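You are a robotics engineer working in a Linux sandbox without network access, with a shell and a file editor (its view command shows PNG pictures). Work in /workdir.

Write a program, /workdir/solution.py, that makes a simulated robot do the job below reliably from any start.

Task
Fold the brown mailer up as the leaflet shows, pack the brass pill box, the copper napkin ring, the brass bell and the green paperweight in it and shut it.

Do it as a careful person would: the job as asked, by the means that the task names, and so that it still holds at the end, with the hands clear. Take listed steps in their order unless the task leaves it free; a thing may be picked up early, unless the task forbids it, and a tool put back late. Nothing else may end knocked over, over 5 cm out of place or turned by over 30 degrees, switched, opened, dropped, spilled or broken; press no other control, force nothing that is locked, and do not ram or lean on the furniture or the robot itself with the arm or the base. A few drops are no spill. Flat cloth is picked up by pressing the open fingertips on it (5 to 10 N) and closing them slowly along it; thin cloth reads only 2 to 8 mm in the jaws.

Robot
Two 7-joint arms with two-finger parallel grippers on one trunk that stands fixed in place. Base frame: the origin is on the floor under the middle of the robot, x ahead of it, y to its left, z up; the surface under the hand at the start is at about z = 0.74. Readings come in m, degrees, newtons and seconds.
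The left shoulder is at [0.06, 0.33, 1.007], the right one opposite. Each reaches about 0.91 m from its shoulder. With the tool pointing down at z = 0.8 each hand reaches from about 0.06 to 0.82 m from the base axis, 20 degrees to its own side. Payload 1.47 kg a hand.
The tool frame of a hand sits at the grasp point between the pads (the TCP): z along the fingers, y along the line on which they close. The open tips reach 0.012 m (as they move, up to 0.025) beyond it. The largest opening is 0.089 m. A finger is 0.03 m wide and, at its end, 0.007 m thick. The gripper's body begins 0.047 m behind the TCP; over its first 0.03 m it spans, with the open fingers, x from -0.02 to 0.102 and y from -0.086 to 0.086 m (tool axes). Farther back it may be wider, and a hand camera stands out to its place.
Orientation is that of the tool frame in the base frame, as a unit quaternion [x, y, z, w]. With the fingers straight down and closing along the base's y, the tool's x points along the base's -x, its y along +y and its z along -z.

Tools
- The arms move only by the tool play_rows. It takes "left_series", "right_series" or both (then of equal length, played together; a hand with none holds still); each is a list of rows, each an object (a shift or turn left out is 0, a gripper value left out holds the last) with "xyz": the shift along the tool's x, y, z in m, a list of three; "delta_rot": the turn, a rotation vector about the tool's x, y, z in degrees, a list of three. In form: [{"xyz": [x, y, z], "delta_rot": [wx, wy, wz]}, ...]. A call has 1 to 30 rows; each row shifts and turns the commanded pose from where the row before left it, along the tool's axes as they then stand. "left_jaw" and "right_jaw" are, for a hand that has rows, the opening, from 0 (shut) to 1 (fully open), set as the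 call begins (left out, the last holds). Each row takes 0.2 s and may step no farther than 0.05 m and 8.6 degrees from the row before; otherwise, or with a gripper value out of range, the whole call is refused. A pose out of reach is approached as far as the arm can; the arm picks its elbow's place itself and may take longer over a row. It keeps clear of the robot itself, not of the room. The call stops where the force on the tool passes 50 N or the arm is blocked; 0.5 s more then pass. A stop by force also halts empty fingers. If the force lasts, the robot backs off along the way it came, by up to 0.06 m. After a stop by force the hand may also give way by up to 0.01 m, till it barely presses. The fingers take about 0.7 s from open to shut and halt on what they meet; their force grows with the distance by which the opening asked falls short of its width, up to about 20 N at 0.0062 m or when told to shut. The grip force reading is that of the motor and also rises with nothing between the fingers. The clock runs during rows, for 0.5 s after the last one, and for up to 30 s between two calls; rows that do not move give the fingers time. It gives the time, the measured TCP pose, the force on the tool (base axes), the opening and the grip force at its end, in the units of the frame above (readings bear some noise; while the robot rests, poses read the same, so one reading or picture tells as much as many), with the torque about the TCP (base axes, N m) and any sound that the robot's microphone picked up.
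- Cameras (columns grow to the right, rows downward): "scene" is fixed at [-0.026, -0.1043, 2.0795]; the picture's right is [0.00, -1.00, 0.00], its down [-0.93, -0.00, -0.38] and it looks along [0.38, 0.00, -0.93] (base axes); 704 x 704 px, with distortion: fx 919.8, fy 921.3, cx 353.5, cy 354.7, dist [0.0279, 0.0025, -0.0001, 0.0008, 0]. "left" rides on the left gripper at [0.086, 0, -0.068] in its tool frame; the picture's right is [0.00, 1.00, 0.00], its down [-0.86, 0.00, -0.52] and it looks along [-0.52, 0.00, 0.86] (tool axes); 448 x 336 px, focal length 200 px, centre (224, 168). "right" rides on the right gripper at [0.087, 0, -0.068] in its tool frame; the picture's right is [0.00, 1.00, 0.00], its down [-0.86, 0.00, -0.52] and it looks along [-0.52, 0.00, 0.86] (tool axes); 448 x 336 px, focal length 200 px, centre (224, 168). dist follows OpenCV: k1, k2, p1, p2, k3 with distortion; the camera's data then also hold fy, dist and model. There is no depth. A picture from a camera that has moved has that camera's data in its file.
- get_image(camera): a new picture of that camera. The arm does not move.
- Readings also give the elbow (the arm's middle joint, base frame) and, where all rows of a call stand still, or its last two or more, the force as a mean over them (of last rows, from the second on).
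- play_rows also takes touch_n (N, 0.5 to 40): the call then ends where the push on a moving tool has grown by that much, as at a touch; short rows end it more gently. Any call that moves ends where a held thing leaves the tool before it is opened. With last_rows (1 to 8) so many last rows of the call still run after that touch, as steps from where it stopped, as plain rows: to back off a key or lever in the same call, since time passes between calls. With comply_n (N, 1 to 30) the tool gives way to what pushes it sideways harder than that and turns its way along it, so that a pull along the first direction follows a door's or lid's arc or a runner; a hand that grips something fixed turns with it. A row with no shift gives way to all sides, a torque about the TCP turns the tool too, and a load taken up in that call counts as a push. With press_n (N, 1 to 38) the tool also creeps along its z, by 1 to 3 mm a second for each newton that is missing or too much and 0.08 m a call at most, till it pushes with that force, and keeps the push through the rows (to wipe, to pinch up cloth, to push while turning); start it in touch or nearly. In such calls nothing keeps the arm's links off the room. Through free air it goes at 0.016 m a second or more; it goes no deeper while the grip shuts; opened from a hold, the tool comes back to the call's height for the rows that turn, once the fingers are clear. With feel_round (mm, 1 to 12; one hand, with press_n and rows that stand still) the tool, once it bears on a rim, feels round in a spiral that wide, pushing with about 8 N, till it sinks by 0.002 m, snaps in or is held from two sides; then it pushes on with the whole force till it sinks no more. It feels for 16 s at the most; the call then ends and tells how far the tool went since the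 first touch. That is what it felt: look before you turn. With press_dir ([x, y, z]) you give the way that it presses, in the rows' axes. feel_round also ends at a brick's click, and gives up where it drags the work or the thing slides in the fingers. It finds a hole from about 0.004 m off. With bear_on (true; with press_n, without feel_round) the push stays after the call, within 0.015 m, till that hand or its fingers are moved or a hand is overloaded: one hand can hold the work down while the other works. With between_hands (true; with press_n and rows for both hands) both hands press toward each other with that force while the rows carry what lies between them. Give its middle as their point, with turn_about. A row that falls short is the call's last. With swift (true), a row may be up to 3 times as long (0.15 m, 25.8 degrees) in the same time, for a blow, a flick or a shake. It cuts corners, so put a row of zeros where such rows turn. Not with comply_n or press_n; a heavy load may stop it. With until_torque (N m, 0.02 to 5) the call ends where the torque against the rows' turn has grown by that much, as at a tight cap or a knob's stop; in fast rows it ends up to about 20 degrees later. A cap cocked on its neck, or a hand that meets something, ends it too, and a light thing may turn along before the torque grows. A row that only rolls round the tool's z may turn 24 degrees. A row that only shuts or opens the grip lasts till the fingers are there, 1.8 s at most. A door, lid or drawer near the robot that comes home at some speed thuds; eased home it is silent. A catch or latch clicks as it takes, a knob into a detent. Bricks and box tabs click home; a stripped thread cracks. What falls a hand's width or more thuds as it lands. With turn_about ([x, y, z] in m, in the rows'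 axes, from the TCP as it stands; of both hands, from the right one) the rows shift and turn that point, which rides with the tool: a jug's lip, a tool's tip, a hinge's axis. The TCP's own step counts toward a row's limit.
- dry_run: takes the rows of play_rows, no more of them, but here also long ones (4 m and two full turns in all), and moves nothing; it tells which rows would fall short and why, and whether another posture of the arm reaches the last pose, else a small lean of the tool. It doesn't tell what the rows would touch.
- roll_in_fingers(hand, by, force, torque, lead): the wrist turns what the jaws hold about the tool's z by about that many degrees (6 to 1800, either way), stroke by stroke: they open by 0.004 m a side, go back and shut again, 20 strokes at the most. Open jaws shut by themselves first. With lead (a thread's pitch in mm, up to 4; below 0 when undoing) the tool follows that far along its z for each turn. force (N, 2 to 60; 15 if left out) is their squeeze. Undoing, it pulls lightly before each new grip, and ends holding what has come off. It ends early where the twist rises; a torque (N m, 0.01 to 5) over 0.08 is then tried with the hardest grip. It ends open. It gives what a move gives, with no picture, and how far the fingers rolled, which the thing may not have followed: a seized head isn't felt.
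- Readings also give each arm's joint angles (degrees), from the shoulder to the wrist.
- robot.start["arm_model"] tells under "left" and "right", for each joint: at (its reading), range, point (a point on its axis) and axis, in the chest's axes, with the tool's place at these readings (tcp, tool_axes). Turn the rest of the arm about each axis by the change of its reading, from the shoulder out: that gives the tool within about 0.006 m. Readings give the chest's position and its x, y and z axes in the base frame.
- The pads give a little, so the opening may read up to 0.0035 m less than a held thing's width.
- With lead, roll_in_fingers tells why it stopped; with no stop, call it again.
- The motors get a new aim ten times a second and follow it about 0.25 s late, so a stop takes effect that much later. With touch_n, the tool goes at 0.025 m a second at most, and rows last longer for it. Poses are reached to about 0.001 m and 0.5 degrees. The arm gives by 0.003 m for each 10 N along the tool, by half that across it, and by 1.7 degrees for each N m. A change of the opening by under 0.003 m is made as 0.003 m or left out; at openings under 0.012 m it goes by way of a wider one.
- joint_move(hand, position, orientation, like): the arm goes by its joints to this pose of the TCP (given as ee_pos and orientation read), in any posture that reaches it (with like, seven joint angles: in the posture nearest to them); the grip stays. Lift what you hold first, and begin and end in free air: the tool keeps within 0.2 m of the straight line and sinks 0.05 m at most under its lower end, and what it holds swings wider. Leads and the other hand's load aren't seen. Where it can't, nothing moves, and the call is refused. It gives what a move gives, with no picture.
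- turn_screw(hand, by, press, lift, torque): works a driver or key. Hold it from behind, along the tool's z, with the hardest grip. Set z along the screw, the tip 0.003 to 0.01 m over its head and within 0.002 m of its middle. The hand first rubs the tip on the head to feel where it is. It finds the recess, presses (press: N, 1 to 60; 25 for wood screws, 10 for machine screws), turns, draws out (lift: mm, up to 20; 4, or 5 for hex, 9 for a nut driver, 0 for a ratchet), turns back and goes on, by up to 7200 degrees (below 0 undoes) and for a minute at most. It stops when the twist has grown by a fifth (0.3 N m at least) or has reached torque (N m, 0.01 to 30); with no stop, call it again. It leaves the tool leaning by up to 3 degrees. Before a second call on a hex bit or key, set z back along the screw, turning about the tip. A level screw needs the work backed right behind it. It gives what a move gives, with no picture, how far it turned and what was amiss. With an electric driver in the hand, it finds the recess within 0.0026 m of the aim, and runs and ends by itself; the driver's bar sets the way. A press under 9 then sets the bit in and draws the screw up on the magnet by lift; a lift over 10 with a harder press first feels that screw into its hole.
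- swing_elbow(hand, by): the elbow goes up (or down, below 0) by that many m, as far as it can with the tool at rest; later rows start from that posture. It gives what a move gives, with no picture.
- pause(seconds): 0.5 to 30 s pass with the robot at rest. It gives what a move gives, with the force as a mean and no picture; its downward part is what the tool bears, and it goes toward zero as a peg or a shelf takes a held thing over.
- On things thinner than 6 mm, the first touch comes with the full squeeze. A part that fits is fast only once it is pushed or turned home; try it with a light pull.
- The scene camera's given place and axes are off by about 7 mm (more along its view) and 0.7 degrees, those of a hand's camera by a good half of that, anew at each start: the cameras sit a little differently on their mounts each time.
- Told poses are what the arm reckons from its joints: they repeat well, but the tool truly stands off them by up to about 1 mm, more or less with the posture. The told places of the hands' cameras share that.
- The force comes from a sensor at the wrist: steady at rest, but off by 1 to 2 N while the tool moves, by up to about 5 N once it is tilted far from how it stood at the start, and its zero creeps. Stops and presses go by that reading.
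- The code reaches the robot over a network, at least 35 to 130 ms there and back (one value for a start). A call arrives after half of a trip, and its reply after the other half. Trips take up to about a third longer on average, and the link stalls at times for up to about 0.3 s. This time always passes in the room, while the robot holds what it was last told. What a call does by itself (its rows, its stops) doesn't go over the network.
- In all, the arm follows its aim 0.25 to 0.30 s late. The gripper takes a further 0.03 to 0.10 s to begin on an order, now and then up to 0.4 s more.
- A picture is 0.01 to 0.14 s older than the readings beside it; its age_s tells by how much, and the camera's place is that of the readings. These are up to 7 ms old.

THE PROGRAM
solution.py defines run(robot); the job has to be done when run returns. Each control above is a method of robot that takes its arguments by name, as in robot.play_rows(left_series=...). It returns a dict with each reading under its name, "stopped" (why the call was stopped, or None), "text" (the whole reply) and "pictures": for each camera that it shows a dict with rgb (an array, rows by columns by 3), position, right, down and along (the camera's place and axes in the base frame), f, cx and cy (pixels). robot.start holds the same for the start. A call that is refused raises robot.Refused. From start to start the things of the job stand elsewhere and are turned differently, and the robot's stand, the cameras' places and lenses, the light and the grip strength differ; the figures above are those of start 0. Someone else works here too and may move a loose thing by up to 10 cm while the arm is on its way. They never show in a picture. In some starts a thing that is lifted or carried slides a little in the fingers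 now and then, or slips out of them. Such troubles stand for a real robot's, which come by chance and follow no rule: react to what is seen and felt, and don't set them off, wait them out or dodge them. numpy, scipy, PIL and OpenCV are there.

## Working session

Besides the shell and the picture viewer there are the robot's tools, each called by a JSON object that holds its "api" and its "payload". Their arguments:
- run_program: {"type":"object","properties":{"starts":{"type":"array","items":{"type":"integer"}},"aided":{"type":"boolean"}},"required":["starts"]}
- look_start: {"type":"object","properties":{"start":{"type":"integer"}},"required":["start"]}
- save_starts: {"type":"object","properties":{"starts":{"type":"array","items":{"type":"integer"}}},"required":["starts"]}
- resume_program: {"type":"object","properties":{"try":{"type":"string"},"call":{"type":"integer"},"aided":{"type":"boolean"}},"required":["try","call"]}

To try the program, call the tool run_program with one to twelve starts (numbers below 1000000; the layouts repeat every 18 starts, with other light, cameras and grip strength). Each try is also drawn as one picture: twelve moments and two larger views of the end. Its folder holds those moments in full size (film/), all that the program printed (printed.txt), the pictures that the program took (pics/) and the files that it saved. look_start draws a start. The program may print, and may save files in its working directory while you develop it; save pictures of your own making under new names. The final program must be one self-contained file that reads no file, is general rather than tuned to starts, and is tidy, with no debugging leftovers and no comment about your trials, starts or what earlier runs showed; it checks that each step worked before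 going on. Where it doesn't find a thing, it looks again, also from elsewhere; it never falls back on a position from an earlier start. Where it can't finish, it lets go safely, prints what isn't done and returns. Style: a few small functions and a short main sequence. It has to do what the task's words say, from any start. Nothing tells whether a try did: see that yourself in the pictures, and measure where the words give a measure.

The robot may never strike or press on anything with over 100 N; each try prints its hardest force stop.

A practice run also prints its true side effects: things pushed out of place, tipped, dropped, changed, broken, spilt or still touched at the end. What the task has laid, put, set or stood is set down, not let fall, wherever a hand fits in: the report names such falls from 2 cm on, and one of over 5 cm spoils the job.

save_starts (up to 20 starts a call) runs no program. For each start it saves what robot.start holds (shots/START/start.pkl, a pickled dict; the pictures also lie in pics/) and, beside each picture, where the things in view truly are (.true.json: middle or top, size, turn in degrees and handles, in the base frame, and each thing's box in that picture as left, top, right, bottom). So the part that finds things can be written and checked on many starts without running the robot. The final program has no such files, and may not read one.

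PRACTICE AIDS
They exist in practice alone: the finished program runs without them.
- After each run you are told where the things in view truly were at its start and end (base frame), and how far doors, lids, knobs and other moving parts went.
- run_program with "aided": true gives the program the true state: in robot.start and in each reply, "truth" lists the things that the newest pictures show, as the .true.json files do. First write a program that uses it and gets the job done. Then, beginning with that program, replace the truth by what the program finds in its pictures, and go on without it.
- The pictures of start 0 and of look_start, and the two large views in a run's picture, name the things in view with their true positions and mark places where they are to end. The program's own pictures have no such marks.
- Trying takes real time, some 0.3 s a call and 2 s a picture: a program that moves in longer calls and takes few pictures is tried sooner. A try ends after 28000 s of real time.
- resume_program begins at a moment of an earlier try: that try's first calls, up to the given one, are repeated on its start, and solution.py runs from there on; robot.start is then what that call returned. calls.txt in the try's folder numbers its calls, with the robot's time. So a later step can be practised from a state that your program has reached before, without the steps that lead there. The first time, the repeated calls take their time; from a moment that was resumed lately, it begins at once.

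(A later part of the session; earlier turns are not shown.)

{"api": "run_program", "payload": {"starts": [18,19,20,21,22,28,33,34,35], "aided": true}}

```text
start 18: the program ran to its end; ended at 1134 s after 778 calls; force stops 0; side effects: none; picture: runs/094_start18/film.png
truly, at the start (base frame, m): brown mailer middle [0.401, -0.052, 0.741], turned -106.0 degrees; brass pill box middle [0.395, 0.271, 0.751], turned 98.0 degrees; brown mailer inside top [0.405, -0.053, 0.743], turned -106.0 degrees; copper napkin ring middle [0.628, 0.167, 0.753], turned 48.0 degrees; brass bell middle [0.435, -0.343, 0.756], turned -148.0 degrees; green paperweight middle [0.519, -0.374, 0.749], turned -49.0 degrees; brown mailer right back ear middle [0.453, -0.187, 0.741], turned to 0.0 degrees (shut 90.0, open 0.0); brown mailer right lid wing middle [0.542, -0.198, 0.741], turned to 0.0 degrees (shut 90.0, open 0.0); brown mailer left back ear middle [0.515, 0.037, 0.741], turned to 0.0 degrees (shut 90.0, open 0.0); brown mailer left inner wall middle [0.451, 0.128, 0.741], turned to 0.0 degrees (shut 90.0, open 0.0); brown mailer left wall top middle [0.442, 0.097, 0.741], turned to 0.0 degrees (shut 90.0, open 0.0); brown mailer left outer wall middle [0.434, 0.066, 0.741], turned to -0.0 degrees (shut 90.0, open 0.0); brown mailer right inner wall middle [0.35, -0.231, 0.741], turned to 0.0 degrees (shut 90.0, open 0.0); brown mailer right wall top middle [0.359, -0.201, 0.741], turned to 0.0 degrees (shut 90.0, open 0.0); brown mailer right outer wall middle [0.368, -0.17, 0.741], turned to -0.0 degrees (shut 90.0, open 0.0); brown mailer left lid wing middle [0.598, 0.001, 0.741], turned to 0.0 degrees (shut 90.0, open 0.0)
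truly, at the end (base frame, m): brown mailer right wall top middle [0.506, -0.088, 0.8], turned to 87.7 degrees (shut 90.0, open 0.0); brown mailer left wall top middle [0.51, 0.093, 0.8], turned to 89.3 degrees (shut 90.0, open 0.0); brown mailer right lid wing middle [0.505, -0.08, 0.778], turned to 88.9 degrees (shut 90.0, open 0.0); brown mailer left lid wing middle [0.509, 0.084, 0.778], turned to 90.2 degrees (shut 90.0, open 0.0); brown mailer right outer wall middle [0.506, -0.091, 0.771], turned to 89.5 degrees (shut 90.0, open 0.0); brown mailer left outer wall middle [0.51, 0.096, 0.771], turned to 89.5 degrees (shut 90.0, open 0.0); brown mailer right inner wall middle [0.506, -0.084, 0.771], turned to 91.6 degrees (shut 90.0, open 0.0); brown mailer left inner wall middle [0.509, 0.089, 0.771], turned to 90.0 degrees (shut 90.0, open 0.0); brown mailer lid middle [0.508, 0.002, 0.799], turned to 89.2 degrees (shut 90.0, open 0.0); brown mailer tuck flap middle [0.451, 0.004, 0.773], turned to 90.4 degrees (shut 90.0, open 0.0); brown mailer front wall middle [0.448, 0.004, 0.77], turned to 89.2 degrees (shut 90.0, open 0.0); brown mailer back wall middle [0.566, 0.001, 0.771], turned to 91.2 degrees (shut 90.0, open 0.0); leaflet middle [0.807, -0.374, 0.873], turned -106.0 degrees
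truly, parts that move: brown mailer right back ear turns from 90 (shut) to 0 (open) degrees: 0 at the start, 0 to 166.7 on the way, 89.5 at the end; brown mailer right lid wing turns from 90 (shut) to 0 (open) degrees: 0 at the start, -10.7 to 172 on the way, 88.9 at the end; brown mailer left back ear turns from 90 (shut) to 0 (open) degrees: 0 at the start, 0 to 167.2 on the way, 89.5 at the end; brown mailer left inner wall turns from 90 (shut) to 0 (open) degrees: 0 at the start, 0 to 108.7 on the way, 90 at the end; brown mailer left wall top turns from 90 (shut) to 0 (open) degrees: 0 at the start, 0 to 99.3 on the way, 89.3 at the end; brown mailer left outer wall turns from 90 (shut) to 0 (open) degrees: -0 at the start, -0 to 90.4 on the way, 89.5 at the end; brown mailer right inner wall turns from 90 (shut) to 0 (open) degrees: 0 at the start, 0 to 110.8 on the way, 91.6 at the end; brown mailer right wall top turns from 90 (shut) to 0 (open) degrees: 0 at the start, -1.3 to 88.4 on the way, 87.7 at the end
pack_one: the ware is not in the box
pack_one: the ware is not in the box
pack_one: the ware is not in the box
pack_one: the ware is not in the box
crease_tuck: not folded far enough: tuck
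ok up to 19 t 1133.5

start 19: the program ran to its end; ended at 826 s after 529 calls; force stops 0; side effects: none; picture: runs/094_start19/film.png
truly, at the start (base frame, m): brown mailer middle [0.448, -0.049, 0.741], turned -95.0 degrees; brass pill box middle [0.457, 0.248, 0.751], turned 2.0 degrees; brown mailer inside top [0.452, -0.05, 0.743], turned -95.0 degrees; copper napkin ring middle [0.759, 0.166, 0.753], turned -126.0 degrees; brass bell middle [0.566, -0.3, 0.756], turned -64.0 degrees; green paperweight middle [0.57, -0.21, 0.749], turned 159.0 degrees; brown mailer right wall top middle [0.435, -0.204, 0.741], turned to 0.0 degrees (shut 90.0, open 0.0); brown mailer right outer wall middle [0.438, -0.171, 0.741], turned to -0.0 degrees (shut 90.0, open 0.0); brown mailer right inner wall middle [0.433, -0.235, 0.741], turned to 0.0 degrees (shut 90.0, open 0.0); brown mailer right front ear middle [0.352, -0.158, 0.741], turned to -0.0 degrees (shut 90.0, open 0.0); brown mailer right back ear middle [0.525, -0.172, 0.741], turned to 0.0 degrees (shut 90.0, open 0.0); brown mailer left inner wall middle [0.464, 0.137, 0.741], turned to 0.0 degrees (shut 90.0, open 0.0); brown mailer left wall top middle [0.461, 0.105, 0.741], turned to 0.0 degrees (shut 90.0, open 0.0); brown mailer left outer wall middle [0.458, 0.073, 0.741], turned to -0.0 degrees (shut 90.0, open 0.0); brown mailer front wall middle [0.361, -0.042, 0.741], turned to 0.0 degrees (shut 90.0, open 0.0); brown mailer left front ear middle [0.371, 0.074, 0.741], turned to -0.0 degrees (shut 90.0, open 0.0)
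truly, at the end (base frame, m): brown mailer left wall top middle [0.519, 0.082, 0.799], turned to 91.4 degrees (shut 90.0, open 0.0); brown mailer right wall top middle [0.52, -0.099, 0.799], turned to 92.0 degrees (shut 90.0, open 0.0); brown mailer left lid wing middle [0.518, 0.074, 0.778], turned to 88.9 degrees (shut 90.0, open 0.0); brown mailer right lid wing middle [0.519, -0.09, 0.778], turned to 90.6 degrees (shut 90.0, open 0.0); brown mailer left outer wall middle [0.519, 0.085, 0.771], turned to 89.5 degrees (shut 90.0, open 0.0); brown mailer right outer wall middle [0.52, -0.102, 0.771], turned to 89.5 degrees (shut 90.0, open 0.0); brown mailer left inner wall middle [0.519, 0.078, 0.771], turned to 87.9 degrees (shut 90.0, open 0.0); brown mailer right inner wall middle [0.52, -0.095, 0.771], turned to 87.3 degrees (shut 90.0, open 0.0); brown mailer lid middle [0.52, -0.009, 0.799], turned to 89.2 degrees (shut 90.0, open 0.0); brown mailer tuck flap middle [0.463, -0.009, 0.773], turned to 90.4 degrees (shut 90.0, open 0.0); brown mailer front wall middle [0.46, -0.009, 0.77], turned to 89.1 degrees (shut 90.0, open 0.0); brown mailer back wall middle [0.578, -0.008, 0.771], turned to 91.2 degrees (shut 90.0, open 0.0); leaflet middle [0.813, -0.21, 0.873], turned -96.0 degrees
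truly, parts that move: brown mailer right wall top turns from 90 (shut) to 0 (open) degrees: 0 at the start, -1.1 to 99.5 on the way, 92 at the end; brown mailer right outer wall turns from 90 (shut) to 0 (open) degrees: -0 at the start, -0 to 90.4 on the way, 89.5 at the end; brown mailer right inner wall turns from 90 (shut) to 0 (open) degrees: 0 at the start, 0 to 105.1 on the way, 87.3 at the end; brown mailer right front ear turns from 90 (shut) to 0 (open) degrees: -0 at the start, -0.1 to 172 on the way, 89.5 at the end; brown mailer right back ear turns from 90 (shut) to 0 (open) degrees: 0 at the start, 0 to 168.8 on the way, 89.5 at the end; brown mailer left inner wall turns from 90 (shut) to 0 (open) degrees: 0 at the start, 0 to 108.3 on the way, 87.9 at the end; brown mailer left wall top turns from 90 (shut) to 0 (open) degrees: 0 at the start, 0 to 99.5 on the way, 91.4 at the end; brown mailer left outer wall turns from 90 (shut) to 0 (open) degrees: -0 at the start, -0 to 90.4 on the way, 89.5 at the end
ok up to 19 t 825.5

start 20: the program ran to its end; ended at 853 s after 540 calls; force stops 0; side effects: none; picture: runs/094_start20/film.png
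truly, at the start (base frame, m): brown mailer middle [0.549, 0.028, 0.741], turned -124.0 degrees; brass pill box middle [0.446, 0.253, 0.751], turned -11.0 degrees; brown mailer inside top [0.552, 0.025, 0.743], turned -124.0 degrees; copper napkin ring middle [0.533, 0.357, 0.753], turned -166.0 degrees; brass bell middle [0.539, -0.308, 0.756], turned -121.0 degrees; green paperweight middle [0.603, -0.199, 0.749], turned 170.0 degrees; brown mailer left front ear middle [0.541, 0.172, 0.741], turned to -0.0 degrees (shut 90.0, open 0.0); brown mailer left inner wall middle [0.652, 0.183, 0.741], turned to 0.0 degrees (shut 90.0, open 0.0); brown mailer left wall top middle [0.635, 0.157, 0.741], turned to 0.0 degrees (shut 90.0, open 0.0); brown mailer right inner wall middle [0.446, -0.128, 0.741], turned to 0.0 degrees (shut 90.0, open 0.0); brown mailer left outer wall middle [0.617, 0.13, 0.741], turned to -0.0 degrees (shut 90.0, open 0.0); brown mailer right wall top middle [0.463, -0.101, 0.741], turned to 0.0 degrees (shut 90.0, open 0.0); brown mailer front wall middle [0.476, 0.076, 0.741], turned to 0.0 degrees (shut 90.0, open 0.0); brown mailer right outer wall middle [0.481, -0.075, 0.741], turned to -0.0 degrees (shut 90.0, open 0.0); brown mailer right back ear middle [0.557, -0.117, 0.741], turned to 0.0 degrees (shut 90.0, open 0.0); brown mailer right front ear middle [0.413, -0.021, 0.741], turned to -0.0 degrees (shut 90.0, open 0.0)
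truly, at the end (base frame, m): brown mailer left wall top middle [0.502, 0.081, 0.8], turned to 88.9 degrees (shut 90.0, open 0.0); brown mailer right wall top middle [0.512, -0.099, 0.8], turned to 88.1 degrees (shut 90.0, open 0.0); brown mailer left outer wall middle [0.502, 0.085, 0.771], turned to 89.5 degrees (shut 90.0, open 0.0); brown mailer left lid wing middle [0.502, 0.073, 0.776], turned to 90.0 degrees (shut 90.0, open 0.0); brown mailer right lid wing middle [0.511, -0.091, 0.776], turned to 88.9 degrees (shut 90.0, open 0.0); brown mailer right outer wall middle [0.512, -0.102, 0.771], turned to 89.5 degrees (shut 90.0, open 0.0); brown mailer left inner wall middle [0.502, 0.078, 0.771], turned to 90.4 degrees (shut 90.0, open 0.0); brown mailer right inner wall middle [0.512, -0.095, 0.771], turned to 91.2 degrees (shut 90.0, open 0.0); brown mailer lid middle [0.507, -0.009, 0.798], turned to 90.7 degrees (shut 90.0, open 0.0); brown mailer front wall middle [0.447, -0.012, 0.77], turned to 89.2 degrees (shut 90.0, open 0.0); brown mailer tuck flap middle [0.45, -0.012, 0.77], turned to 88.9 degrees (shut 90.0, open 0.0); brown mailer back wall middle [0.565, -0.005, 0.771], turned to 91.2 degrees (shut 90.0, open 0.0); leaflet middle [0.848, -0.329, 0.873], turned -109.0 degrees
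truly, parts that move: brown mailer left front ear turns from 90 (shut) to 0 (open) degrees: -0 at the start, -0 to 172 on the way, 89.5 at the end; brown mailer left inner wall turns from 90 (shut) to 0 (open) degrees: 0 at the start, 0 to 109.1 on the way, 90.4 at the end; brown mailer left wall top turns from 90 (shut) to 0 (open) degrees: 0 at the start, 0 to 99.6 on the way, 88.9 at the end; brown mailer right inner wall turns from 90 (shut) to 0 (open) degrees: 0 at the start, 0 to 110.4 on the way, 91.2 at the end; brown mailer left outer wall turns from 90 (shut) to 0 (open) degrees: -0 at the start, -0 to 90.4 on the way, 89.5 at the end; brown mailer right wall top turns from 90 (shut) to 0 (open) degrees: 0 at the start, -1 to 88.2 on the way, 88.1 at the end; brown mailer front wall turns from 90 (shut) to 0 (open) degrees: 0 at the start, 0 to 90.9 on the way, 89.2 at the end; brown mailer right outer wall turns from 90 (shut) to 0 (open) degrees: -0 at the start, -0 to 90.4 on the way, 89.5 at the end
ok up to 19 t 852.4

start 21: the program ran to its end; ended at 858 s after 530 calls; force stops 0; side effects: none; picture: runs/094_start21/film.png
truly, at the start (base frame, m): brown mailer middle [0.548, -0.088, 0.741], turned -80.0 degrees; brass pill box middle [0.646, 0.232, 0.751], turned 98.0 degrees; brown mailer inside top [0.552, -0.087, 0.743], turned -80.0 degrees; copper napkin ring middle [0.692, 0.135, 0.753], turned -45.0 degrees; brass bell middle [0.495, -0.316, 0.756], turned 8.0 degrees; green paperweight middle [0.713, -0.273, 0.749], turned 150.0 degrees; brown mailer right front ear middle [0.482, -0.216, 0.741], turned to -0.0 degrees (shut 90.0, open 0.0); brown mailer right wall top middle [0.574, -0.24, 0.741], turned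 to 0.0 degrees (shut 90.0, open 0.0); brown mailer right outer wall middle [0.568, -0.208, 0.741], turned to -0.0 degrees (shut 90.0, open 0.0); brown mailer right inner wall middle [0.579, -0.272, 0.741], turned to 0.0 degrees (shut 90.0, open 0.0); brown mailer front wall middle [0.461, -0.102, 0.741], turned to 0.0 degrees (shut 90.0, open 0.0); brown mailer right back ear middle [0.653, -0.188, 0.741], turned to 0.0 degrees (shut 90.0, open 0.0); brown mailer back wall middle [0.635, -0.073, 0.741], turned to -0.0 degrees (shut 90.0, open 0.0); brown mailer left front ear middle [0.443, 0.013, 0.741], turned to -0.0 degrees (shut 90.0, open 0.0); brown mailer right lid wing middle [0.738, -0.16, 0.741], turned to 0.0 degrees (shut 90.0, open 0.0); brown mailer left outer wall middle [0.528, 0.033, 0.741], turned to -0.0 degrees (shut 90.0, open 0.0)
truly, at the end (base frame, m): brown mailer left wall top middle [0.512, 0.086, 0.8], turned to 90.4 degrees (shut 90.0, open 0.0); brown mailer right wall top middle [0.52, -0.094, 0.799], turned to 91.5 degrees (shut 90.0, open 0.0); brown mailer left lid wing middle [0.512, 0.079, 0.777], turned to 88.9 degrees (shut 90.0, open 0.0); brown mailer left outer wall middle [0.512, 0.09, 0.771], turned to 89.5 degrees (shut 90.0, open 0.0); brown mailer right lid wing middle [0.519, -0.085, 0.777], turned to 90.4 degrees (shut 90.0, open 0.0); brown mailer right outer wall middle [0.521, -0.097, 0.771], turned to 89.5 degrees (shut 90.0, open 0.0); brown mailer left inner wall middle [0.512, 0.083, 0.771], turned to 88.9 degrees (shut 90.0, open 0.0); brown mailer right inner wall middle [0.52, -0.09, 0.771], turned to 87.7 degrees (shut 90.0, open 0.0); brown mailer lid middle [0.516, -0.004, 0.799], turned to 89.6 degrees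 (shut 90.0, open 0.0); brown mailer tuck flap middle [0.46, -0.006, 0.772], turned to 90.0 degrees (shut 90.0, open 0.0); brown mailer front wall middle [0.457, -0.006, 0.77], turned to 89.1 degrees (shut 90.0, open 0.0); brown mailer back wall middle [0.575, -0.001, 0.771], turned to 91.3 degrees (shut 90.0, open 0.0)
truly, parts that move: brown mailer right front ear turns from 90 (shut) to 0 (open) degrees: -0 at the start, -0 to 172 on the way, 89.5 at the end; brown mailer right wall top turns from 90 (shut) to 0 (open) degrees: 0 at the start, -0.1 to 99.8 on the way, 91.5 at the end; brown mailer right outer wall turns from 90 (shut) to 0 (open) degrees: -0 at the start, -2.3 to 90.4 on the way, 89.5 at the end; brown mailer right inner wall turns from 90 (shut) to 0 (open) degrees: 0 at the start, 0 to 100.4 on the way, 87.7 at the end; brown mailer front wall turns from 90 (shut) to 0 (open) degrees: 0 at the start, -1 to 90.7 on the way, 89.1 at the end; brown mailer right back ear turns from 90 (shut) to 0 (open) degrees: 0 at the start, 0 to 168.4 on the way, 89.5 at the end; brown mailer back wall turns from 90 (shut) to 0 (open) degrees: -0 at the start, -0 to 91.3 on the way, 91.3 at the end; brown mailer left front ear turns from 90 (shut) to 0 (open) degrees: -0 at the start, -0.2 to 172 on the way, 89.5 at the end
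ok up to 19 t 858.1

start 22: the program ran to its end; ended at 841 s after 551 calls; force stops 0; side effects: none; picture: runs/094_start22/film.png
truly, at the start (base frame, m): brown mailer middle [0.479, -0.027, 0.741], turned 16.0 degrees; brass pill box middle [0.412, 0.369, 0.751], turned 113.0 degrees; brown mailer inside top [0.478, -0.023, 0.743], turned 16.0 degrees; copper napkin ring middle [0.738, 0.095, 0.753], turned -118.0 degrees; brass bell middle [0.49, -0.242, 0.756], turned -176.0 degrees; green paperweight middle [0.314, -0.187, 0.749], turned -12.0 degrees; brown mailer left front ear middle [0.391, -0.142, 0.741], turned to -0.0 degrees (shut 90.0, open 0.0); brown mailer tuck flap middle [0.408, 0.22, 0.741], turned to -0.0 degrees (shut 90.0, open 0.0); brown mailer front wall middle [0.503, -0.111, 0.741], turned to 0.0 degrees (shut 90.0, open 0.0); brown mailer right lid wing middle [0.53, 0.17, 0.741], turned to 0.0 degrees (shut 90.0, open 0.0); brown mailer lid middle [0.431, 0.141, 0.741], turned to -0.0 degrees (shut 90.0, open 0.0); brown mailer left outer wall middle [0.361, -0.061, 0.741], turned to -0.0 degrees (shut 90.0, open 0.0); brown mailer left wall top middle [0.33, -0.069, 0.741], turned to 0.0 degrees (shut 90.0, open 0.0); brown mailer left inner wall middle [0.3, -0.078, 0.741], turned to 0.0 degrees (shut 90.0, open 0.0); brown mailer left lid wing middle [0.331, 0.114, 0.741], turned to 0.0 degrees (shut 90.0, open 0.0); brown mailer back wall middle [0.455, 0.058, 0.741], turned to -0.0 degrees (shut 90.0, open 0.0)
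truly, at the end (base frame, m): brown mailer left wall top middle [0.509, 0.08, 0.8], turned to 88.8 degrees (shut 90.0, open 0.0); brown mailer right wall top middle [0.52, -0.1, 0.799], turned to 91.0 degrees (shut 90.0, open 0.0); brown mailer left lid wing middle [0.509, 0.072, 0.778], turned to 88.9 degrees (shut 90.0, open 0.0); brown mailer left outer wall middle [0.509, 0.084, 0.771], turned to 89.5 degrees (shut 90.0, open 0.0); brown mailer right lid wing middle [0.518, -0.092, 0.778], turned to 89.8 degrees (shut 90.0, open 0.0); brown mailer left inner wall middle [0.51, 0.077, 0.771], turned to 90.5 degrees (shut 90.0, open 0.0); brown mailer right outer wall middle [0.52, -0.103, 0.771], turned to 89.5 degrees (shut 90.0, open 0.0); brown mailer right inner wall middle [0.519, -0.096, 0.771], turned to 88.3 degrees (shut 90.0, open 0.0); brown mailer lid middle [0.515, -0.01, 0.799], turned to 89.2 degrees (shut 90.0, open 0.0); brown mailer tuck flap middle [0.458, -0.013, 0.773], turned to 90.4 degrees (shut 90.0, open 0.0); brown mailer front wall middle [0.455, -0.013, 0.77], turned to 89.1 degrees (shut 90.0, open 0.0); brown mailer back wall middle [0.573, -0.006, 0.771], turned to 91.2 degrees (shut 90.0, open 0.0); leaflet middle [0.852, -0.198, 0.873], turned -89.0 degrees
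truly, parts that move: brown mailer left front ear turns from 90 (shut) to 0 (open) degrees: -0 at the start, -0 to 171.1 on the way, 89.5 at the end; brown mailer tuck flap turns from 90 (shut) to 0 (open) degrees: -0 at the start, -0.6 to 116.9 on the way, 90.4 at the end; brown mailer front wall turns from 90 (shut) to 0 (open) degrees: 0 at the start, 0 to 91.2 on the way, 89.1 at the end; brown mailer right lid wing turns from 90 (shut) to 0 (open) degrees: 0 at the start, 0 to 169.4 on the way, 89.8 at the end; brown mailer lid turns from 90 (shut) to 0 (open) degrees: -0 at the start, -1.8 to 89.2 on the way, 89.2 at the end; brown mailer left outer wall turns from 90 (shut) to 0 (open) degrees: -0 at the start, -0 to 90.4 on the way, 89.5 at the end; brown mailer left wall top turns from 90 (shut) to 0 (open) degrees: 0 at the start, 0 to 99.2 on the way, 88.8 at the end; brown mailer left inner wall turns from 90 (shut) to 0 (open) degrees: 0 at the start, 0 to 107.5 on the way, 90.5 at the end
ok up to 19 t 840.7

start 28: the program ran to its end; ended at 965 s after 639 calls; force stops 0; side effects: none; picture: runs/094_start28/film.png
truly, at the start (base frame, m): brown mailer middle [0.426, 0.106, 0.741], turned -113.0 degrees; brass pill box middle [0.597, 0.401, 0.751], turned -68.0 degrees; brown mailer inside top [0.429, 0.105, 0.743], turned -113.0 degrees; copper napkin ring middle [0.428, 0.376, 0.753], turned 23.0 degrees; brass bell middle [0.408, -0.28, 0.756], turned 13.0 degrees; green paperweight middle [0.606, -0.184, 0.749], turned -15.0 degrees; brown mailer right back ear middle [0.461, -0.034, 0.741], turned to 0.0 degrees (shut 90.0, open 0.0); brown mailer right lid wing middle [0.548, -0.057, 0.741], turned to 0.0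 degrees (shut 90.0, open 0.0); brown mailer right inner wall middle [0.354, -0.066, 0.741], turned to 0.0 degrees (shut 90.0, open 0.0); brown mailer right wall top middle [0.366, -0.037, 0.741], turned to 0.0 degrees (shut 90.0, open 0.0); brown mailer right outer wall middle [0.379, -0.007, 0.741], turned to -0.0 degrees (shut 90.0, open 0.0); brown mailer left front ear middle [0.39, 0.246, 0.741], turned to -0.0 degrees (shut 90.0, open 0.0); brown mailer left outer wall middle [0.473, 0.219, 0.741], turned to -0.0 degrees (shut 90.0, open 0.0); brown mailer left wall top middle [0.485, 0.249, 0.741], turned to 0.0 degrees (shut 90.0, open 0.0); brown mailer front wall middle [0.345, 0.14, 0.741], turned to 0.0 degrees (shut 90.0, open 0.0); brown mailer left inner wall middle [0.497, 0.279, 0.741], turned to 0.0 degrees (shut 90.0, open 0.0)
truly, at the end (base frame, m): brown mailer left wall top middle [0.503, 0.091, 0.8], turned to 89.3 degrees (shut 90.0, open 0.0); brown mailer right wall top middle [0.505, -0.089, 0.8], turned to 86.5 degrees (shut 90.0, open 0.0); brown mailer left lid wing middle [0.502, 0.083, 0.778], turned to 90.2 degrees (shut 90.0, open 0.0); brown mailer right lid wing middle [0.504, -0.081, 0.778], turned to 90.8 degrees (shut 90.0, open 0.0); brown mailer left outer wall middle [0.503, 0.095, 0.771], turned to 89.5 degrees (shut 90.0, open 0.0); brown mailer right outer wall middle [0.505, -0.092, 0.771], turned to 89.5 degrees (shut 90.0, open 0.0); brown mailer left inner wall middle [0.503, 0.088, 0.771], turned to 90.0 degrees (shut 90.0, open 0.0); brown mailer right inner wall middle [0.505, -0.085, 0.771], turned to 92.8 degrees (shut 90.0, open 0.0); brown mailer lid middle [0.504, 0.001, 0.8], turned to 88.6 degrees (shut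 90.0, open 0.0); brown mailer tuck flap middle [0.448, 0.001, 0.774], turned to 90.9 degrees (shut 90.0, open 0.0); brown mailer front wall middle [0.445, 0.001, 0.77], turned to 89.1 degrees (shut 90.0, open 0.0); brown mailer back wall middle [0.563, 0.002, 0.771], turned to 91.3 degrees (shut 90.0, open 0.0); leaflet middle [0.852, -0.231, 0.873], turned -86.0 degrees
truly, parts that move: brown mailer right back ear turns from 90 (shut) to 0 (open) degrees: 0 at the start, 0 to 168.8 on the way, 89.5 at the end; brown mailer right lid wing turns from 90 (shut) to 0 (open) degrees: 0 at the start, -8.3 to 172 on the way, 90.8 at the end; brown mailer right inner wall turns from 90 (shut) to 0 (open) degrees: 0 at the start, 0 to 111.4 on the way, 92.8 at the end; brown mailer right wall top turns from 90 (shut) to 0 (open) degrees: 0 at the start, -0.4 to 86.6 on the way, 86.5 at the end; brown mailer right outer wall turns from 90 (shut) to 0 (open) degrees: -0 at the start, -1.5 to 90.4 on the way, 89.5 at the end; brown mailer left front ear turns from 90 (shut) to 0 (open) degrees: -0 at the start, -0 to 172 on the way, 89.5 at the end; brown mailer left outer wall turns from 90 (shut) to 0 (open) degrees: -0 at the start, -0 to 90.4 on the way, 89.5 at the end; brown mailer left wall top turns from 90 (shut) to 0 (open) degrees: 0 at the start, 0 to 99.6 on the way, 89.3 at the end
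pack_one: the ware is not in the box
pack_one: the ware is not in the box
ok up to 19 t 965.2

start 33: the program ran to its end; ended at 926 s after 580 calls; force stops 0; side effects: none; picture: runs/094_start33/film.png
truly, at the start (base frame, m): brown mailer middle [0.62, 0.057, 0.741], turned 135.0 degrees; brass pill box middle [0.683, 0.246, 0.751], turned -56.0 degrees; brown mailer inside top [0.617, 0.054, 0.743], turned 135.0 degrees; copper napkin ring middle [0.443, 0.297, 0.753], turned -7.0 degrees; brass bell middle [0.672, -0.246, 0.756], turned 26.0 degrees; green paperweight middle [0.522, -0.268, 0.749], turned -24.0 degrees; brown mailer tuck flap middle [0.439, -0.126, 0.741], turned to -0.0 degrees (shut 90.0, open 0.0); brown mailer lid middle [0.497, -0.067, 0.741], turned to -0.0 degrees (shut 90.0, open 0.0); brown mailer left lid wing middle [0.57, -0.141, 0.741], turned to 0.0 degrees (shut 90.0, open 0.0); brown mailer right lid wing middle [0.423, 0.005, 0.741], turned to 0.0 degrees (shut 90.0, open 0.0); brown mailer back wall middle [0.558, -0.006, 0.741], turned to -0.0 degrees (shut 90.0, open 0.0); brown mailer left back ear middle [0.642, -0.086, 0.741], turned to 0.0 degrees (shut 90.0, open 0.0); brown mailer right back ear middle [0.476, 0.077, 0.741], turned to 0.0 degrees (shut 90.0, open 0.0); brown mailer right inner wall middle [0.487, 0.188, 0.741], turned to 0.0 degrees (shut 90.0, open 0.0); brown mailer right wall top middle [0.51, 0.166, 0.741], turned to 0.0 degrees (shut 90.0, open 0.0); brown mailer right outer wall middle [0.533, 0.143, 0.741], turned to -0.0 degrees (shut 90.0, open 0.0)
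truly, at the end (base frame, m): brown mailer middle [0.51, -0.005, 0.741], turned -89.0 degrees; brown mailer left wall top middle [0.509, 0.085, 0.8], turned to 88.8 degrees (shut 90.0, open 0.0); brown mailer right wall top middle [0.512, -0.096, 0.8], turned to 88.1 degrees (shut 90.0, open 0.0); brown mailer left lid wing middle [0.508, 0.076, 0.779], turned to 90.9 degrees (shut 90.0, open 0.0); brown mailer right lid wing middle [0.51, -0.087, 0.779], turned to 90.7 degrees (shut 90.0, open 0.0); brown mailer left outer wall middle [0.509, 0.088, 0.771], turned to 89.5 degrees (shut 90.0, open 0.0); brown mailer right outer wall middle [0.512, -0.099, 0.771], turned to 89.5 degrees (shut 90.0, open 0.0); brown mailer left inner wall middle [0.509, 0.081, 0.771], turned to 90.5 degrees (shut 90.0, open 0.0); brown mailer right inner wall middle [0.512, -0.092, 0.771], turned to 91.2 degrees (shut 90.0, open 0.0); brown mailer lid middle [0.511, -0.005, 0.801], turned to 87.6 degrees (shut 90.0, open 0.0); brown mailer tuck flap middle [0.454, -0.006, 0.776], turned to 91.9 degrees (shut 90.0, open 0.0); brown mailer front wall middle [0.451, -0.006, 0.77], turned to 89.1 degrees (shut 90.0, open 0.0); brown mailer back wall middle [0.569, -0.004, 0.771], turned to 91.3 degrees (shut 90.0, open 0.0); leaflet middle [0.859, -0.322, 0.873], turned -95.0 degrees
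truly, parts that move: brown mailer tuck flap turns from 90 (shut) to 0 (open) degrees: -0 at the start, -0.4 to 115.2 on the way, 91.9 at the end; brown mailer lid turns from 90 (shut) to 0 (open) degrees: -0 at the start, -1.4 to 87.6 on the way, 87.6 at the end; brown mailer left lid wing turns from 90 (shut) to 0 (open) degrees: 0 at the start, -4 to 172 on the way, 90.9 at the end; brown mailer right lid wing turns from 90 (shut) to 0 (open) degrees: 0 at the start, -5.9 to 172 on the way, 90.7 at the end; brown mailer back wall turns from 90 (shut) to 0 (open) degrees: -0 at the start, -0 to 91.3 on the way, 91.3 at the end; brown mailer left back ear turns from 90 (shut) to 0 (open) degrees: 0 at the start, 0 to 166 on the way, 89.5 at the end; brown mailer right back ear turns from 90 (shut) to 0 (open) degrees: 0 at the start, 0 to 166.9 on the way, 89.5 at the end; brown mailer right inner wall turns from 90 (shut) to 0 (open) degrees: 0 at the start, 0 to 110.7 on the way, 91.2 at the end
ok up to 19 t 925.8

start 34: the program ran to its end; ended at 901 s after 564 calls; force stops 0; side effects: none; picture: runs/094_start34/film.png
truly, at the start (base frame, m): brown mailer middle [0.629, -0.071, 0.741], turned 14.0 degrees; brass pill box middle [0.548, 0.292, 0.751], turned 102.0 degrees; brown mailer inside top [0.628, -0.067, 0.743], turned 14.0 degrees; copper napkin ring middle [0.478, 0.223, 0.753], turned 103.0 degrees; brass bell middle [0.72, -0.236, 0.756], turned 151.0 degrees; green paperweight middle [0.541, -0.31, 0.749], turned 168.0 degrees; brown mailer left front ear middle [0.536, -0.183, 0.741], turned to -0.0 degrees (shut 90.0, open 0.0); brown mailer left wall top middle [0.478, -0.108, 0.741], turned to 0.0 degrees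 (shut 90.0, open 0.0); brown mailer left outer wall middle [0.51, -0.1, 0.741], turned to -0.0 degrees (shut 90.0, open 0.0); brown mailer front wall middle [0.649, -0.156, 0.741], turned to 0.0 degrees (shut 90.0, open 0.0); brown mailer left inner wall middle [0.447, -0.115, 0.741], turned to 0.0 degrees (shut 90.0, open 0.0); brown mailer left lid wing middle [0.487, 0.075, 0.741], turned to 0.0 degrees (shut 90.0, open 0.0); brown mailer tuck flap middle [0.568, 0.179, 0.741], turned to -0.0 degrees (shut 90.0, open 0.0); brown mailer lid middle [0.587, 0.099, 0.741], turned to -0.0 degrees (shut 90.0, open 0.0); brown mailer left back ear middle [0.495, -0.014, 0.741], turned to 0.0 degrees (shut 90.0, open 0.0); brown mailer right front ear middle [0.762, -0.128, 0.741], turned to -0.0 degrees (shut 90.0, open 0.0)
truly, at the end (base frame, m): brown mailer middle [0.536, -0.003, 0.741], turned -88.0 degrees; brown mailer left wall top middle [0.533, 0.087, 0.8], turned to 88.6 degrees (shut 90.0, open 0.0); brown mailer right wall top middle [0.54, -0.093, 0.799], turned to 91.6 degrees (shut 90.0, open 0.0); brown mailer left lid wing middle [0.533, 0.079, 0.778], turned to 89.2 degrees (shut 90.0, open 0.0); brown mailer left outer wall middle [0.533, 0.091, 0.771], turned to 89.5 degrees (shut 90.0, open 0.0); brown mailer right lid wing middle [0.538, -0.085, 0.778], turned to 90.5 degrees (shut 90.0, open 0.0); brown mailer left inner wall middle [0.533, 0.084, 0.771], turned to 90.7 degrees (shut 90.0, open 0.0); brown mailer right outer wall middle [0.54, -0.096, 0.771], turned to 89.5 degrees (shut 90.0, open 0.0); brown mailer right inner wall middle [0.54, -0.089, 0.771], turned to 87.7 degrees (shut 90.0, open 0.0); brown mailer lid middle [0.537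, -0.003, 0.799], turned to 88.9 degrees (shut 90.0, open 0.0); brown mailer tuck flap middle [0.48, -0.005, 0.774], turned to 90.7 degrees (shut 90.0, open 0.0); brown mailer front wall middle [0.477, -0.005, 0.77], turned to 89.1 degrees (shut 90.0, open 0.0); brown mailer back wall middle [0.595, -0.001, 0.771], turned to 91.2 degrees (shut 90.0, open 0.0)
truly, parts that move: brown mailer left front ear turns from 90 (shut) to 0 (open) degrees: -0 at the start, -0 to 172 on the way, 89.5 at the end; brown mailer left wall top turns from 90 (shut) to 0 (open) degrees: 0 at the start, 0 to 99.5 on the way, 88.6 at the end; brown mailer left outer wall turns from 90 (shut) to 0 (open) degrees: -0 at the start, -0 to 90.4 on the way, 89.5 at the end; brown mailer front wall turns from 90 (shut) to 0 (open) degrees: 0 at the start, -1.4 to 90.2 on the way, 89.1 at the end; brown mailer left inner wall turns from 90 (shut) to 0 (open) degrees: 0 at the start, 0 to 108.4 on the way, 90.7 at the end; brown mailer left lid wing turns from 90 (shut) to 0 (open) degrees: 0 at the start, -3.9 to 172 on the way, 89.2 at the end; brown mailer tuck flap turns from 90 (shut) to 0 (open) degrees: -0 at the start, -0.4 to 116.8 on the way, 90.7 at the end; brown mailer lid turns from 90 (shut) to 0 (open) degrees: -0 at the start, -1.1 to 88.9 on the way, 88.9 at the end
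ok up to 19 t 900.8

start 35: the program ran to its end; ended at 818 s after 507 calls; force stops 0; side effects: none; picture: runs/094_start35/film.png
truly, at the start (base frame, m): brown mailer middle [0.475, -0.036, 0.741], turned -85.0 degrees; brass pill box middle [0.407, 0.306, 0.751], turned 72.0 degrees; brown mailer inside top [0.479, -0.036, 0.743], turned -85.0 degrees; copper napkin ring middle [0.607, 0.298, 0.753], turned 92.0 degrees; brass bell middle [0.394, -0.298, 0.756], turned -61.0 degrees; green paperweight middle [0.634, -0.183, 0.749], turned 23.0 degrees; brown mailer right front ear middle [0.398, -0.16, 0.741], turned to -0.0 degrees (shut 90.0, open 0.0); brown mailer right wall top middle [0.488, -0.191, 0.741], turned to 0.0 degrees (shut 90.0, open 0.0); brown mailer right outer wall middle [0.485, -0.159, 0.741], turned to -0.0 degrees (shut 90.0, open 0.0); brown mailer right inner wall middle [0.491, -0.222, 0.741], turned to 0.0 degrees (shut 90.0, open 0.0); brown mailer front wall middle [0.387, -0.044, 0.741], turned to 0.0 degrees (shut 90.0, open 0.0); brown mailer right back ear middle [0.571, -0.145, 0.741], turned to 0.0 degrees (shut 90.0, open 0.0); brown mailer left inner wall middle [0.459, 0.15, 0.741], turned to 0.0 degrees (shut 90.0, open 0.0); brown mailer back wall middle [0.563, -0.029, 0.741], turned to -0.0 degrees (shut 90.0, open 0.0); brown mailer left wall top middle [0.461, 0.118, 0.741], turned to 0.0 degrees (shut 90.0, open 0.0); brown mailer left outer wall middle [0.464, 0.086, 0.741], turned to -0.0 degrees (shut 90.0, open 0.0)
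truly, at the end (base frame, m): brown mailer right wall top middle [0.516, -0.104, 0.799], turned to 90.5 degrees (shut 90.0, open 0.0); brown mailer left wall top middle [0.515, 0.076, 0.8], turned to 89.0 degrees (shut 90.0, open 0.0); brown mailer right lid wing middle [0.515, -0.097, 0.777], turned to 88.9 degrees (shut 90.0, open 0.0); brown mailer right outer wall middle [0.516, -0.108, 0.771], turned to 89.5 degrees (shut 90.0, open 0.0); brown mailer left lid wing middle [0.514, 0.068, 0.777], turned to 88.9 degrees (shut 90.0, open 0.0); brown mailer left outer wall middle [0.515, 0.079, 0.771], turned to 89.5 degrees (shut 90.0, open 0.0); brown mailer right inner wall middle [0.516, -0.101, 0.771], turned to 88.8 degrees (shut 90.0, open 0.0); brown mailer left inner wall middle [0.515, 0.072, 0.771], turned to 90.3 degrees (shut 90.0, open 0.0); brown mailer lid middle [0.515, -0.014, 0.798], turned to 89.8 degrees (shut 90.0, open 0.0); brown mailer tuck flap middle [0.459, -0.015, 0.772], turned to 89.8 degrees (shut 90.0, open 0.0); brown mailer front wall middle [0.456, -0.015, 0.77], turned to 89.1 degrees (shut 90.0, open 0.0); brown mailer back wall middle [0.574, -0.014, 0.771], turned to 91.3 degrees (shut 90.0, open 0.0); leaflet middle [0.83, -0.317, 0.873], turned -93.0 degrees
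truly, parts that move: brown mailer right front ear turns from 90 (shut) to 0 (open) degrees: -0 at the start, -0.1 to 172 on the way, 89.5 at the end; brown mailer right wall top turns from 90 (shut) to 0 (open) degrees: 0 at the start, -1 to 99.5 on the way, 90.5 at the end; brown mailer right outer wall turns from 90 (shut) to 0 (open) degrees: -0 at the start, -0.1 to 90.4 on the way, 89.5 at the end; brown mailer right inner wall turns from 90 (shut) to 0 (open) degrees: 0 at the start, 0 to 109.2 on the way, 88.8 at the end; brown mailer front wall turns from 90 (shut) to 0 (open) degrees: 0 at the start, 0 to 90.9 on the way, 89.1 at the end; brown mailer right back ear turns from 90 (shut) to 0 (open) degrees: 0 at the start, 0 to 168.2 on the way, 89.5 at the end; brown mailer left inner wall turns from 90 (shut) to 0 (open) degrees: 0 at the start, 0 to 108.5 on the way, 90.3 at the end; brown mailer back wall turns from 90 (shut) to 0 (open) degrees: -0 at the start, -0 to 91.3 on the way, 91.3 at the end
ok up to 19 t 817.5
```

```bash
cd /workdir; dev/T 094
```

```text
##### 094_start18
14:  MOVED brown mailer [502. -17. 743.] -> [499.  89. 743.] tilt 1 t 592.7 595.5
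14:  MOVED brass pill box [527.  13. 756.] -> [525. 117. 756.] tilt 1 t 592.7 595.5
14:  MOVED brass bell [530. -49. 761.] -> [525.  55. 761.] tilt 1 t 592.7 595.5
14:  MOVED green paperweight [482. -48. 753.] -> [478.  58. 753.] tilt 1 t 592.7 595.5
14:  TROUBLE the ware is not in the box
14:  MOVED brown mailer [498.  88. 743.] -> [500. -89. 743.] tilt 1 t 655.3 660.3
14:  MOVED brass pill box [525. 117. 756.] -> [527. -61. 756.] tilt 1 t 655.3 660.3
14:  MOVED brass bell [525.  55. 761.] -> [ 527. -123.  761.] tilt 1 t 655.3 660.3
14:  MOVED green paperweight [477.  57. 753.] -> [ 480. -120.  753.] tilt 1 t 655.3 660.3
14:  TROUBLE the ware is not in the box
14:  MOVED brown mailer [498. -90. 742.] -> [500.  90. 742.] tilt 1 t 720.5 724.7
14:  MOVED brass pill box [526. -64. 756.] -> [527. 116. 756.] tilt 1 t 720.5 724.7
14:  MOVED brass bell [ 524. -126.  761.] -> [526.  54. 761.] tilt 1 t 720.5 724.7
14:  MOVED green paperweight [ 477. -121.  753.] -> [479.  59. 753.] tilt 1 t 720.5 724.7
14:  TROUBLE the ware is not in the box
14:  MOVED brown mailer [499.  90. 742.] -> [499. -89. 742.] tilt 0 t 785.2 789.4
14:  MOVED brass pill box [526. 116. 756.] -> [527. -63. 755.] tilt 0 t 785.2 789.4
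14:  MOVED brass bell [525.  54. 761.] -> [ 526. -124.  760.] tilt 0 t 785.2 789.4
14:  MOVED green paperweight [478.  58. 753.] -> [ 479. -121.  752.] tilt 0 t 785.2 789.4
14:  TROUBLE the ware is not in the box
15:  MOVED brown mailer [499. -90. 742.] -> [500.  -1. 742.] tilt 1 t 852.5 855.0
15:  MOVED brass pill box [527. -63. 756.] -> [528.  26. 756.] tilt 1 t 852.5 855.0
15:  MOVED brass bell [ 525. -125.  761.] -> [526. -36. 761.] tilt 1 t 852.5 855.0
15:  MOVED green paperweight [ 478. -121.  753.] -> [479. -32. 753.] tilt 1 t 852.5 855.0
drags 2
  SEE [507.6   1.5 740. ] -91.3 err [ 0.5 -0.4] -0.3 tilt 0 q1681/1682 fw=90/89 bw=92/91 l=90/89 tf=90/90 llw=92/90 low=91/90 lwt=91/89 liw=90/90 rlw=92/89 row=90/90 rwt=89/88 riw=90/92
##### 094_start19
1:  MOVED brass pill box [457. 248. 751.] -> [490. 231. 751.] tilt 0 t 35.9 37.8
drags 1
  SEE [520.   -8.3 740. ] -89.8 err [-0.7  1. ] 0.2 tilt 0 q1508/1508 fw=90/89 bw=92/91 l=90/89 tf=90/90 llw=92/89 low=90/90 lwt=90/91 liw=90/88 rlw=92/91 row=90/90 rwt=90/92 riw=90/87
##### 094_start20
drags 3
  SEE [506.4  -8.8 740. ] -86.8 err [-0.3 -0.6] 0.2 tilt 0 q1728/1730 fw=90/89 bw=92/91 l=90/91 tf=90/89 llw=92/90 low=90/90 lwt=89/89 liw=90/90 rlw=92/89 row=90/90 rwt=89/88 riw=90/91
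##### 094_start21
drags 2
  SEE [516.6  -3.3 740. ] -87.2 err [-0.6  0.7] -0.2 tilt 0 q1524/1525 fw=90/89 bw=92/91 l=90/90 tf=90/90 llw=92/89 low=90/90 lwt=89/90 liw=90/89 rlw=92/90 row=90/90 rwt=89/92 riw=90/88
##### 094_start22
drags 5
  SEE [515.6 -10.  740. ] -86.6 err [0.1 0.6] 0.4 tilt 0 q1659/1659 fw=90/89 bw=92/91 l=90/89 tf=90/90 llw=92/89 low=89/90 lwt=90/89 liw=90/90 rlw=92/90 row=91/90 rwt=91/91 riw=90/88
##### 094_start28
15:  MOVED brown mailer [506.  -7. 742.] -> [499.  89. 742.] tilt 1 t 643.5 646.3
15:  MOVED brass pill box [481.  23. 755.] -> [478. 121. 755.] tilt 1 t 643.5 646.3
15:  MOVED copper napkin ring [530.  27. 757.] -> [526. 121. 757.] tilt 1 t 643.5 646.3
15:  MOVED brass bell [538. -34. 761.] -> [529.  59. 760.] tilt 1 t 643.5 646.3
15:  MOVED green paperweight [489. -38. 753.] -> [480.  59. 752.] tilt 1 t 643.5 646.3
15:  TROUBLE the ware is not in the box
15:  MOVED brown mailer [497.  89. 742.] -> [499. -90. 742.] tilt 0 t 708.1 713.2
15:  MOVED brass pill box [476. 121. 755.] -> [477. -58. 755.] tilt 0 t 708.1 713.2
15:  MOVED copper napkin ring [524. 121. 757.] -> [524. -57. 757.] tilt 0 t 708.1 713.2
15:  MOVED brass bell [527.  59. 761.] -> [ 529. -120.  760.] tilt 0 t 708.1 713.2
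15:  MOVED green paperweight [478.  60. 752.] -> [ 480. -119.  752.] tilt 0 t 708.1 713.2
15:  TROUBLE the ware is not in the box
16:  MOVED brown mailer [499. -89. 742.] -> [499.   0. 742.] tilt 0 t 783.3 785.7
16:  MOVED brass pill box [477. -58. 755.] -> [477.  31. 755.] tilt 0 t 783.3 785.7
16:  MOVED copper napkin ring [524. -57. 757.] -> [524.  32. 757.] tilt 0 t 783.3 785.7
16:  MOVED brass bell [ 528. -120.  760.] -> [528. -30. 760.] tilt 0 t 783.3 785.7
16:  MOVED green paperweight [ 479. -119.  752.] -> [479. -30. 752.] tilt 0 t 783.3 785.7
drags 2
  SEE [504.4   1.3 740. ] -89.1 err [-0.3  0.4] -0.1 tilt 0 q1702/1703 fw=89/89 bw=92/91 l=90/89 tf=90/91 llw=92/90 low=90/90 lwt=90/89 liw=90/90 rlw=92/91 row=91/90 rwt=92/86 riw=90/93
##### 094_start33
drags 7
  SEE [510.3  -5.8 740. ] -89.3 err [0.9 0.3] -0.3 tilt 0 q1726/1727 fw=90/ bw=92/ l=90/ tf=90/ llw=92/91 low=90/90 lwt=89/89 liw=90/90 rlw=92/91 row=90/90 rwt=89/88 riw=90/91
##### 094_start34
drags 6
  SEE [537.   -2.9 740. ] -87.9 err [-0.1  1. ] 0.1 tilt 0 q1468/1469 fw=90/89 bw=92/91 l=90/89 tf=90/91 llw=92/89 low=89/90 lwt=89/89 liw=90/91 rlw=92/90 row=90/90 rwt=89/92 riw=90/88
##### 094_start35
drags 1
  SEE [515.6 -13.8 740. ] -89.8 err [-0.2  0.6] 0.2 tilt 0 q1614/1680 fw=90/89 bw=92/91 l=90/90 tf=90/90 llw=92/89 low=90/90 lwt=88/89 liw=90/90 rlw=92/89 row=90/90 rwt=89/90 riw=90/89
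```

```bash
cd /workdir; for d in runs/094*; do echo -n "$(basename $d): "; awk '/^==/{s=$2} /SEE/{ if(s>=11&&s<=15){match($0,/cov[0-9.]*/); printf "%s:%s ",s,substr($0,RSTART+3,RLENGTH-3)}}' $d/log.txt; echo; done; dev/L 094_start18 18 | grep "SEE\|TROU" | sed 's/ [lr][fbowi][ewt]=[^ ]*//g'; for s in 33 20 28; do dev/L 094_start$s 19 | sed 's/J\[[^]]*\]//g' | grep shut_lid | tail -7 | cut -c1-75; done
```

```text
094_start18: 11:0.000 12:0.106 12:0.107 13:0.208 13:0.209 14:0.236 14:0.239 14:0.247 14:0.242 14:0.251 14:0.251 14:0.246 14:0.245 14:0.237 14:0.237 14:0.253 14:0.248 14:0.259 14:0.251 15:0.236 15:0.435 15:0.491 
094_start19: 11:0.000 12:0.130 12:0.133 13:0.241 13:0.237 14:0.302 14:0.308 15:0.469 15:0.517 
094_start20: 11:0.000 12:0.128 12:0.133 13:0.225 13:0.220 14:0.407 14:0.410 15:0.467 15:0.505 
094_start21: 11:0.000 12:0.104 12:0.104 13:0.312 13:0.312 14:0.419 14:0.419 15:0.467 15:0.535 
094_start22: 11:0.000 12:0.077 12:0.077 13:0.206 13:0.202 14:0.301 14:0.303 15:0.452 15:0.520 
094_start28: 11:0.000 12:0.098 12:0.095 13:0.305 13:0.305 14:0.398 14:0.392 15:0.430 15:0.432 15:0.434 15:0.433 15:0.446 15:0.442 15:0.446 15:0.503 
094_start33: 11:0.000 12:0.220 12:0.219 13:0.318 13:0.317 14:0.395 14:0.399 15:0.487 15:0.541 
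094_start34: 11:0.000 12:0.214 12:0.214 13:0.313 13:0.310 14:0.416 14:0.415 15:0.476 15:0.530 
094_start35: 11:0.000 12:0.096 12:0.097 13:0.243 13:0.248 14:0.420 14:0.422 15:0.501 15:0.543 
  SEE [506.3   1.1 740. ] -91.3 err [0.9 0.3] -0.3 tilt 0 q1825/2013 fw=89/89 bw=91/ tf=23/44 llw=95/90 rlw=90/87
  SEE [507.4   1.7 740. ] -91.4 err [ 0.3 -0.6] -0.4 tilt 0 q1858/2022 fw=89/89 bw=90/ tf=44/46 llw=94/90 rlw=93/87
  SEE [507.6   1.5 740. ] -91.3 err [ 0.5 -0.4] -0.3 tilt 0 q1681/1682 fw=90/89 bw=92/91 l=90/89 tf=90/90 llw=92/90 rlw=92/89
  563 shut_lid  L [-1.2 -23.7 78.8] F[0. -3.4 4.4] op52.0/3  | R [101.7 0.9
  564 shut_lid  L [-1.2 -26.7 69.3] F[1.2 -2.3 5.1] op52.0/3  | R [101.7 0.
  565 shut_lid  L [-0.2 -34.8 79.6] F[0.8 2.8 3. ] op73.6/2  | R [102.3 1.1
  566 shut_lid  L [0.1 -38.9 65.2] F[0.8 1.1 3.5] op73.2/1  | R [102.3 1.1 
  567 shut_lid  L [-0.1 -39. 62.3] F[1.7 0.4 3.2] op72.8/2  | R [102.3 1.1 
  568 shut_lid  L [-0.2 -38.4 61.8] F[0.9 0.4 4.2] op73.2/1  | R [102.3 1.1
  569 shut_lid  L [-0.1 -39.5 130.5] F[0. -0.2 -0.4] op72.4/0  | R [102.4 1
  522 shut_lid  L [-1.6 -24.1 78.5] F[0.4 -3.4 4.6] op51.1/3  | R [100.9 0.
  523 shut_lid  L [-1.7 -26.5 69.6] F[-0.2 -2.6 4.9] op51.1/3  | R [100.9 0
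  524 shut_lid  L [0.2 -34.5 79. ] F[1.5 2.3 2.7] op72.7/2  | R [100.9 0.6 
  525 shut_lid  L [0.3 -39.9 64.2] F[0.8 0.2 2.7] op72.0/1  | R [100.9 0.6 
  526 shut_lid  L [0.1 -39.4 62.5] F[0.5 0. 2.9] op72.0/1  | R [100.9 0.7 5
  527 shut_lid  L [0.1 -39.5 59.6] F[0.2 -0.8 2.3] op72.0/0  | R [100.9 0.7
  528 shut_lid  L [0.5 -39.6 130.5] F[0.1 -0.3 -0.6] op71.6/0  | R [100.9 0
  621 shut_lid  L [-1.2 -23.7 78.2] F[0.8 -3.9 5.3] op50.4/4  | R [100.6 0.
  622 shut_lid  L [-1.1 -26.6 67.3] F[-0.8 -1.7 1.5] op52.4/1  | R [100.6 0
  623 shut_lid  L [0.5 -34.3 79.1] F[2.9 3.1 3.8] op73.1/3  | R [100.5 1. 5
  624 shut_lid  L [0.2 -38.9 64.2] F[1.2 1.6 3.2] op72.9/1  | R [100.5 1. 5
  625 shut_lid  L [0.1 -39.1 62.4] F[1.6 1.3 3.9] op72.9/2  | R [100.5 1. 5
  626 shut_lid  L [0.1 -38.8 60.9] F[0.9 0.2 4.4] op72.9/1  | R [100.5 1. 5
  627 shut_lid  L [-0.1 -39.7 130.9] F[0.6 0.1 0.5] op72.0/0  | R [100.5 1.
```

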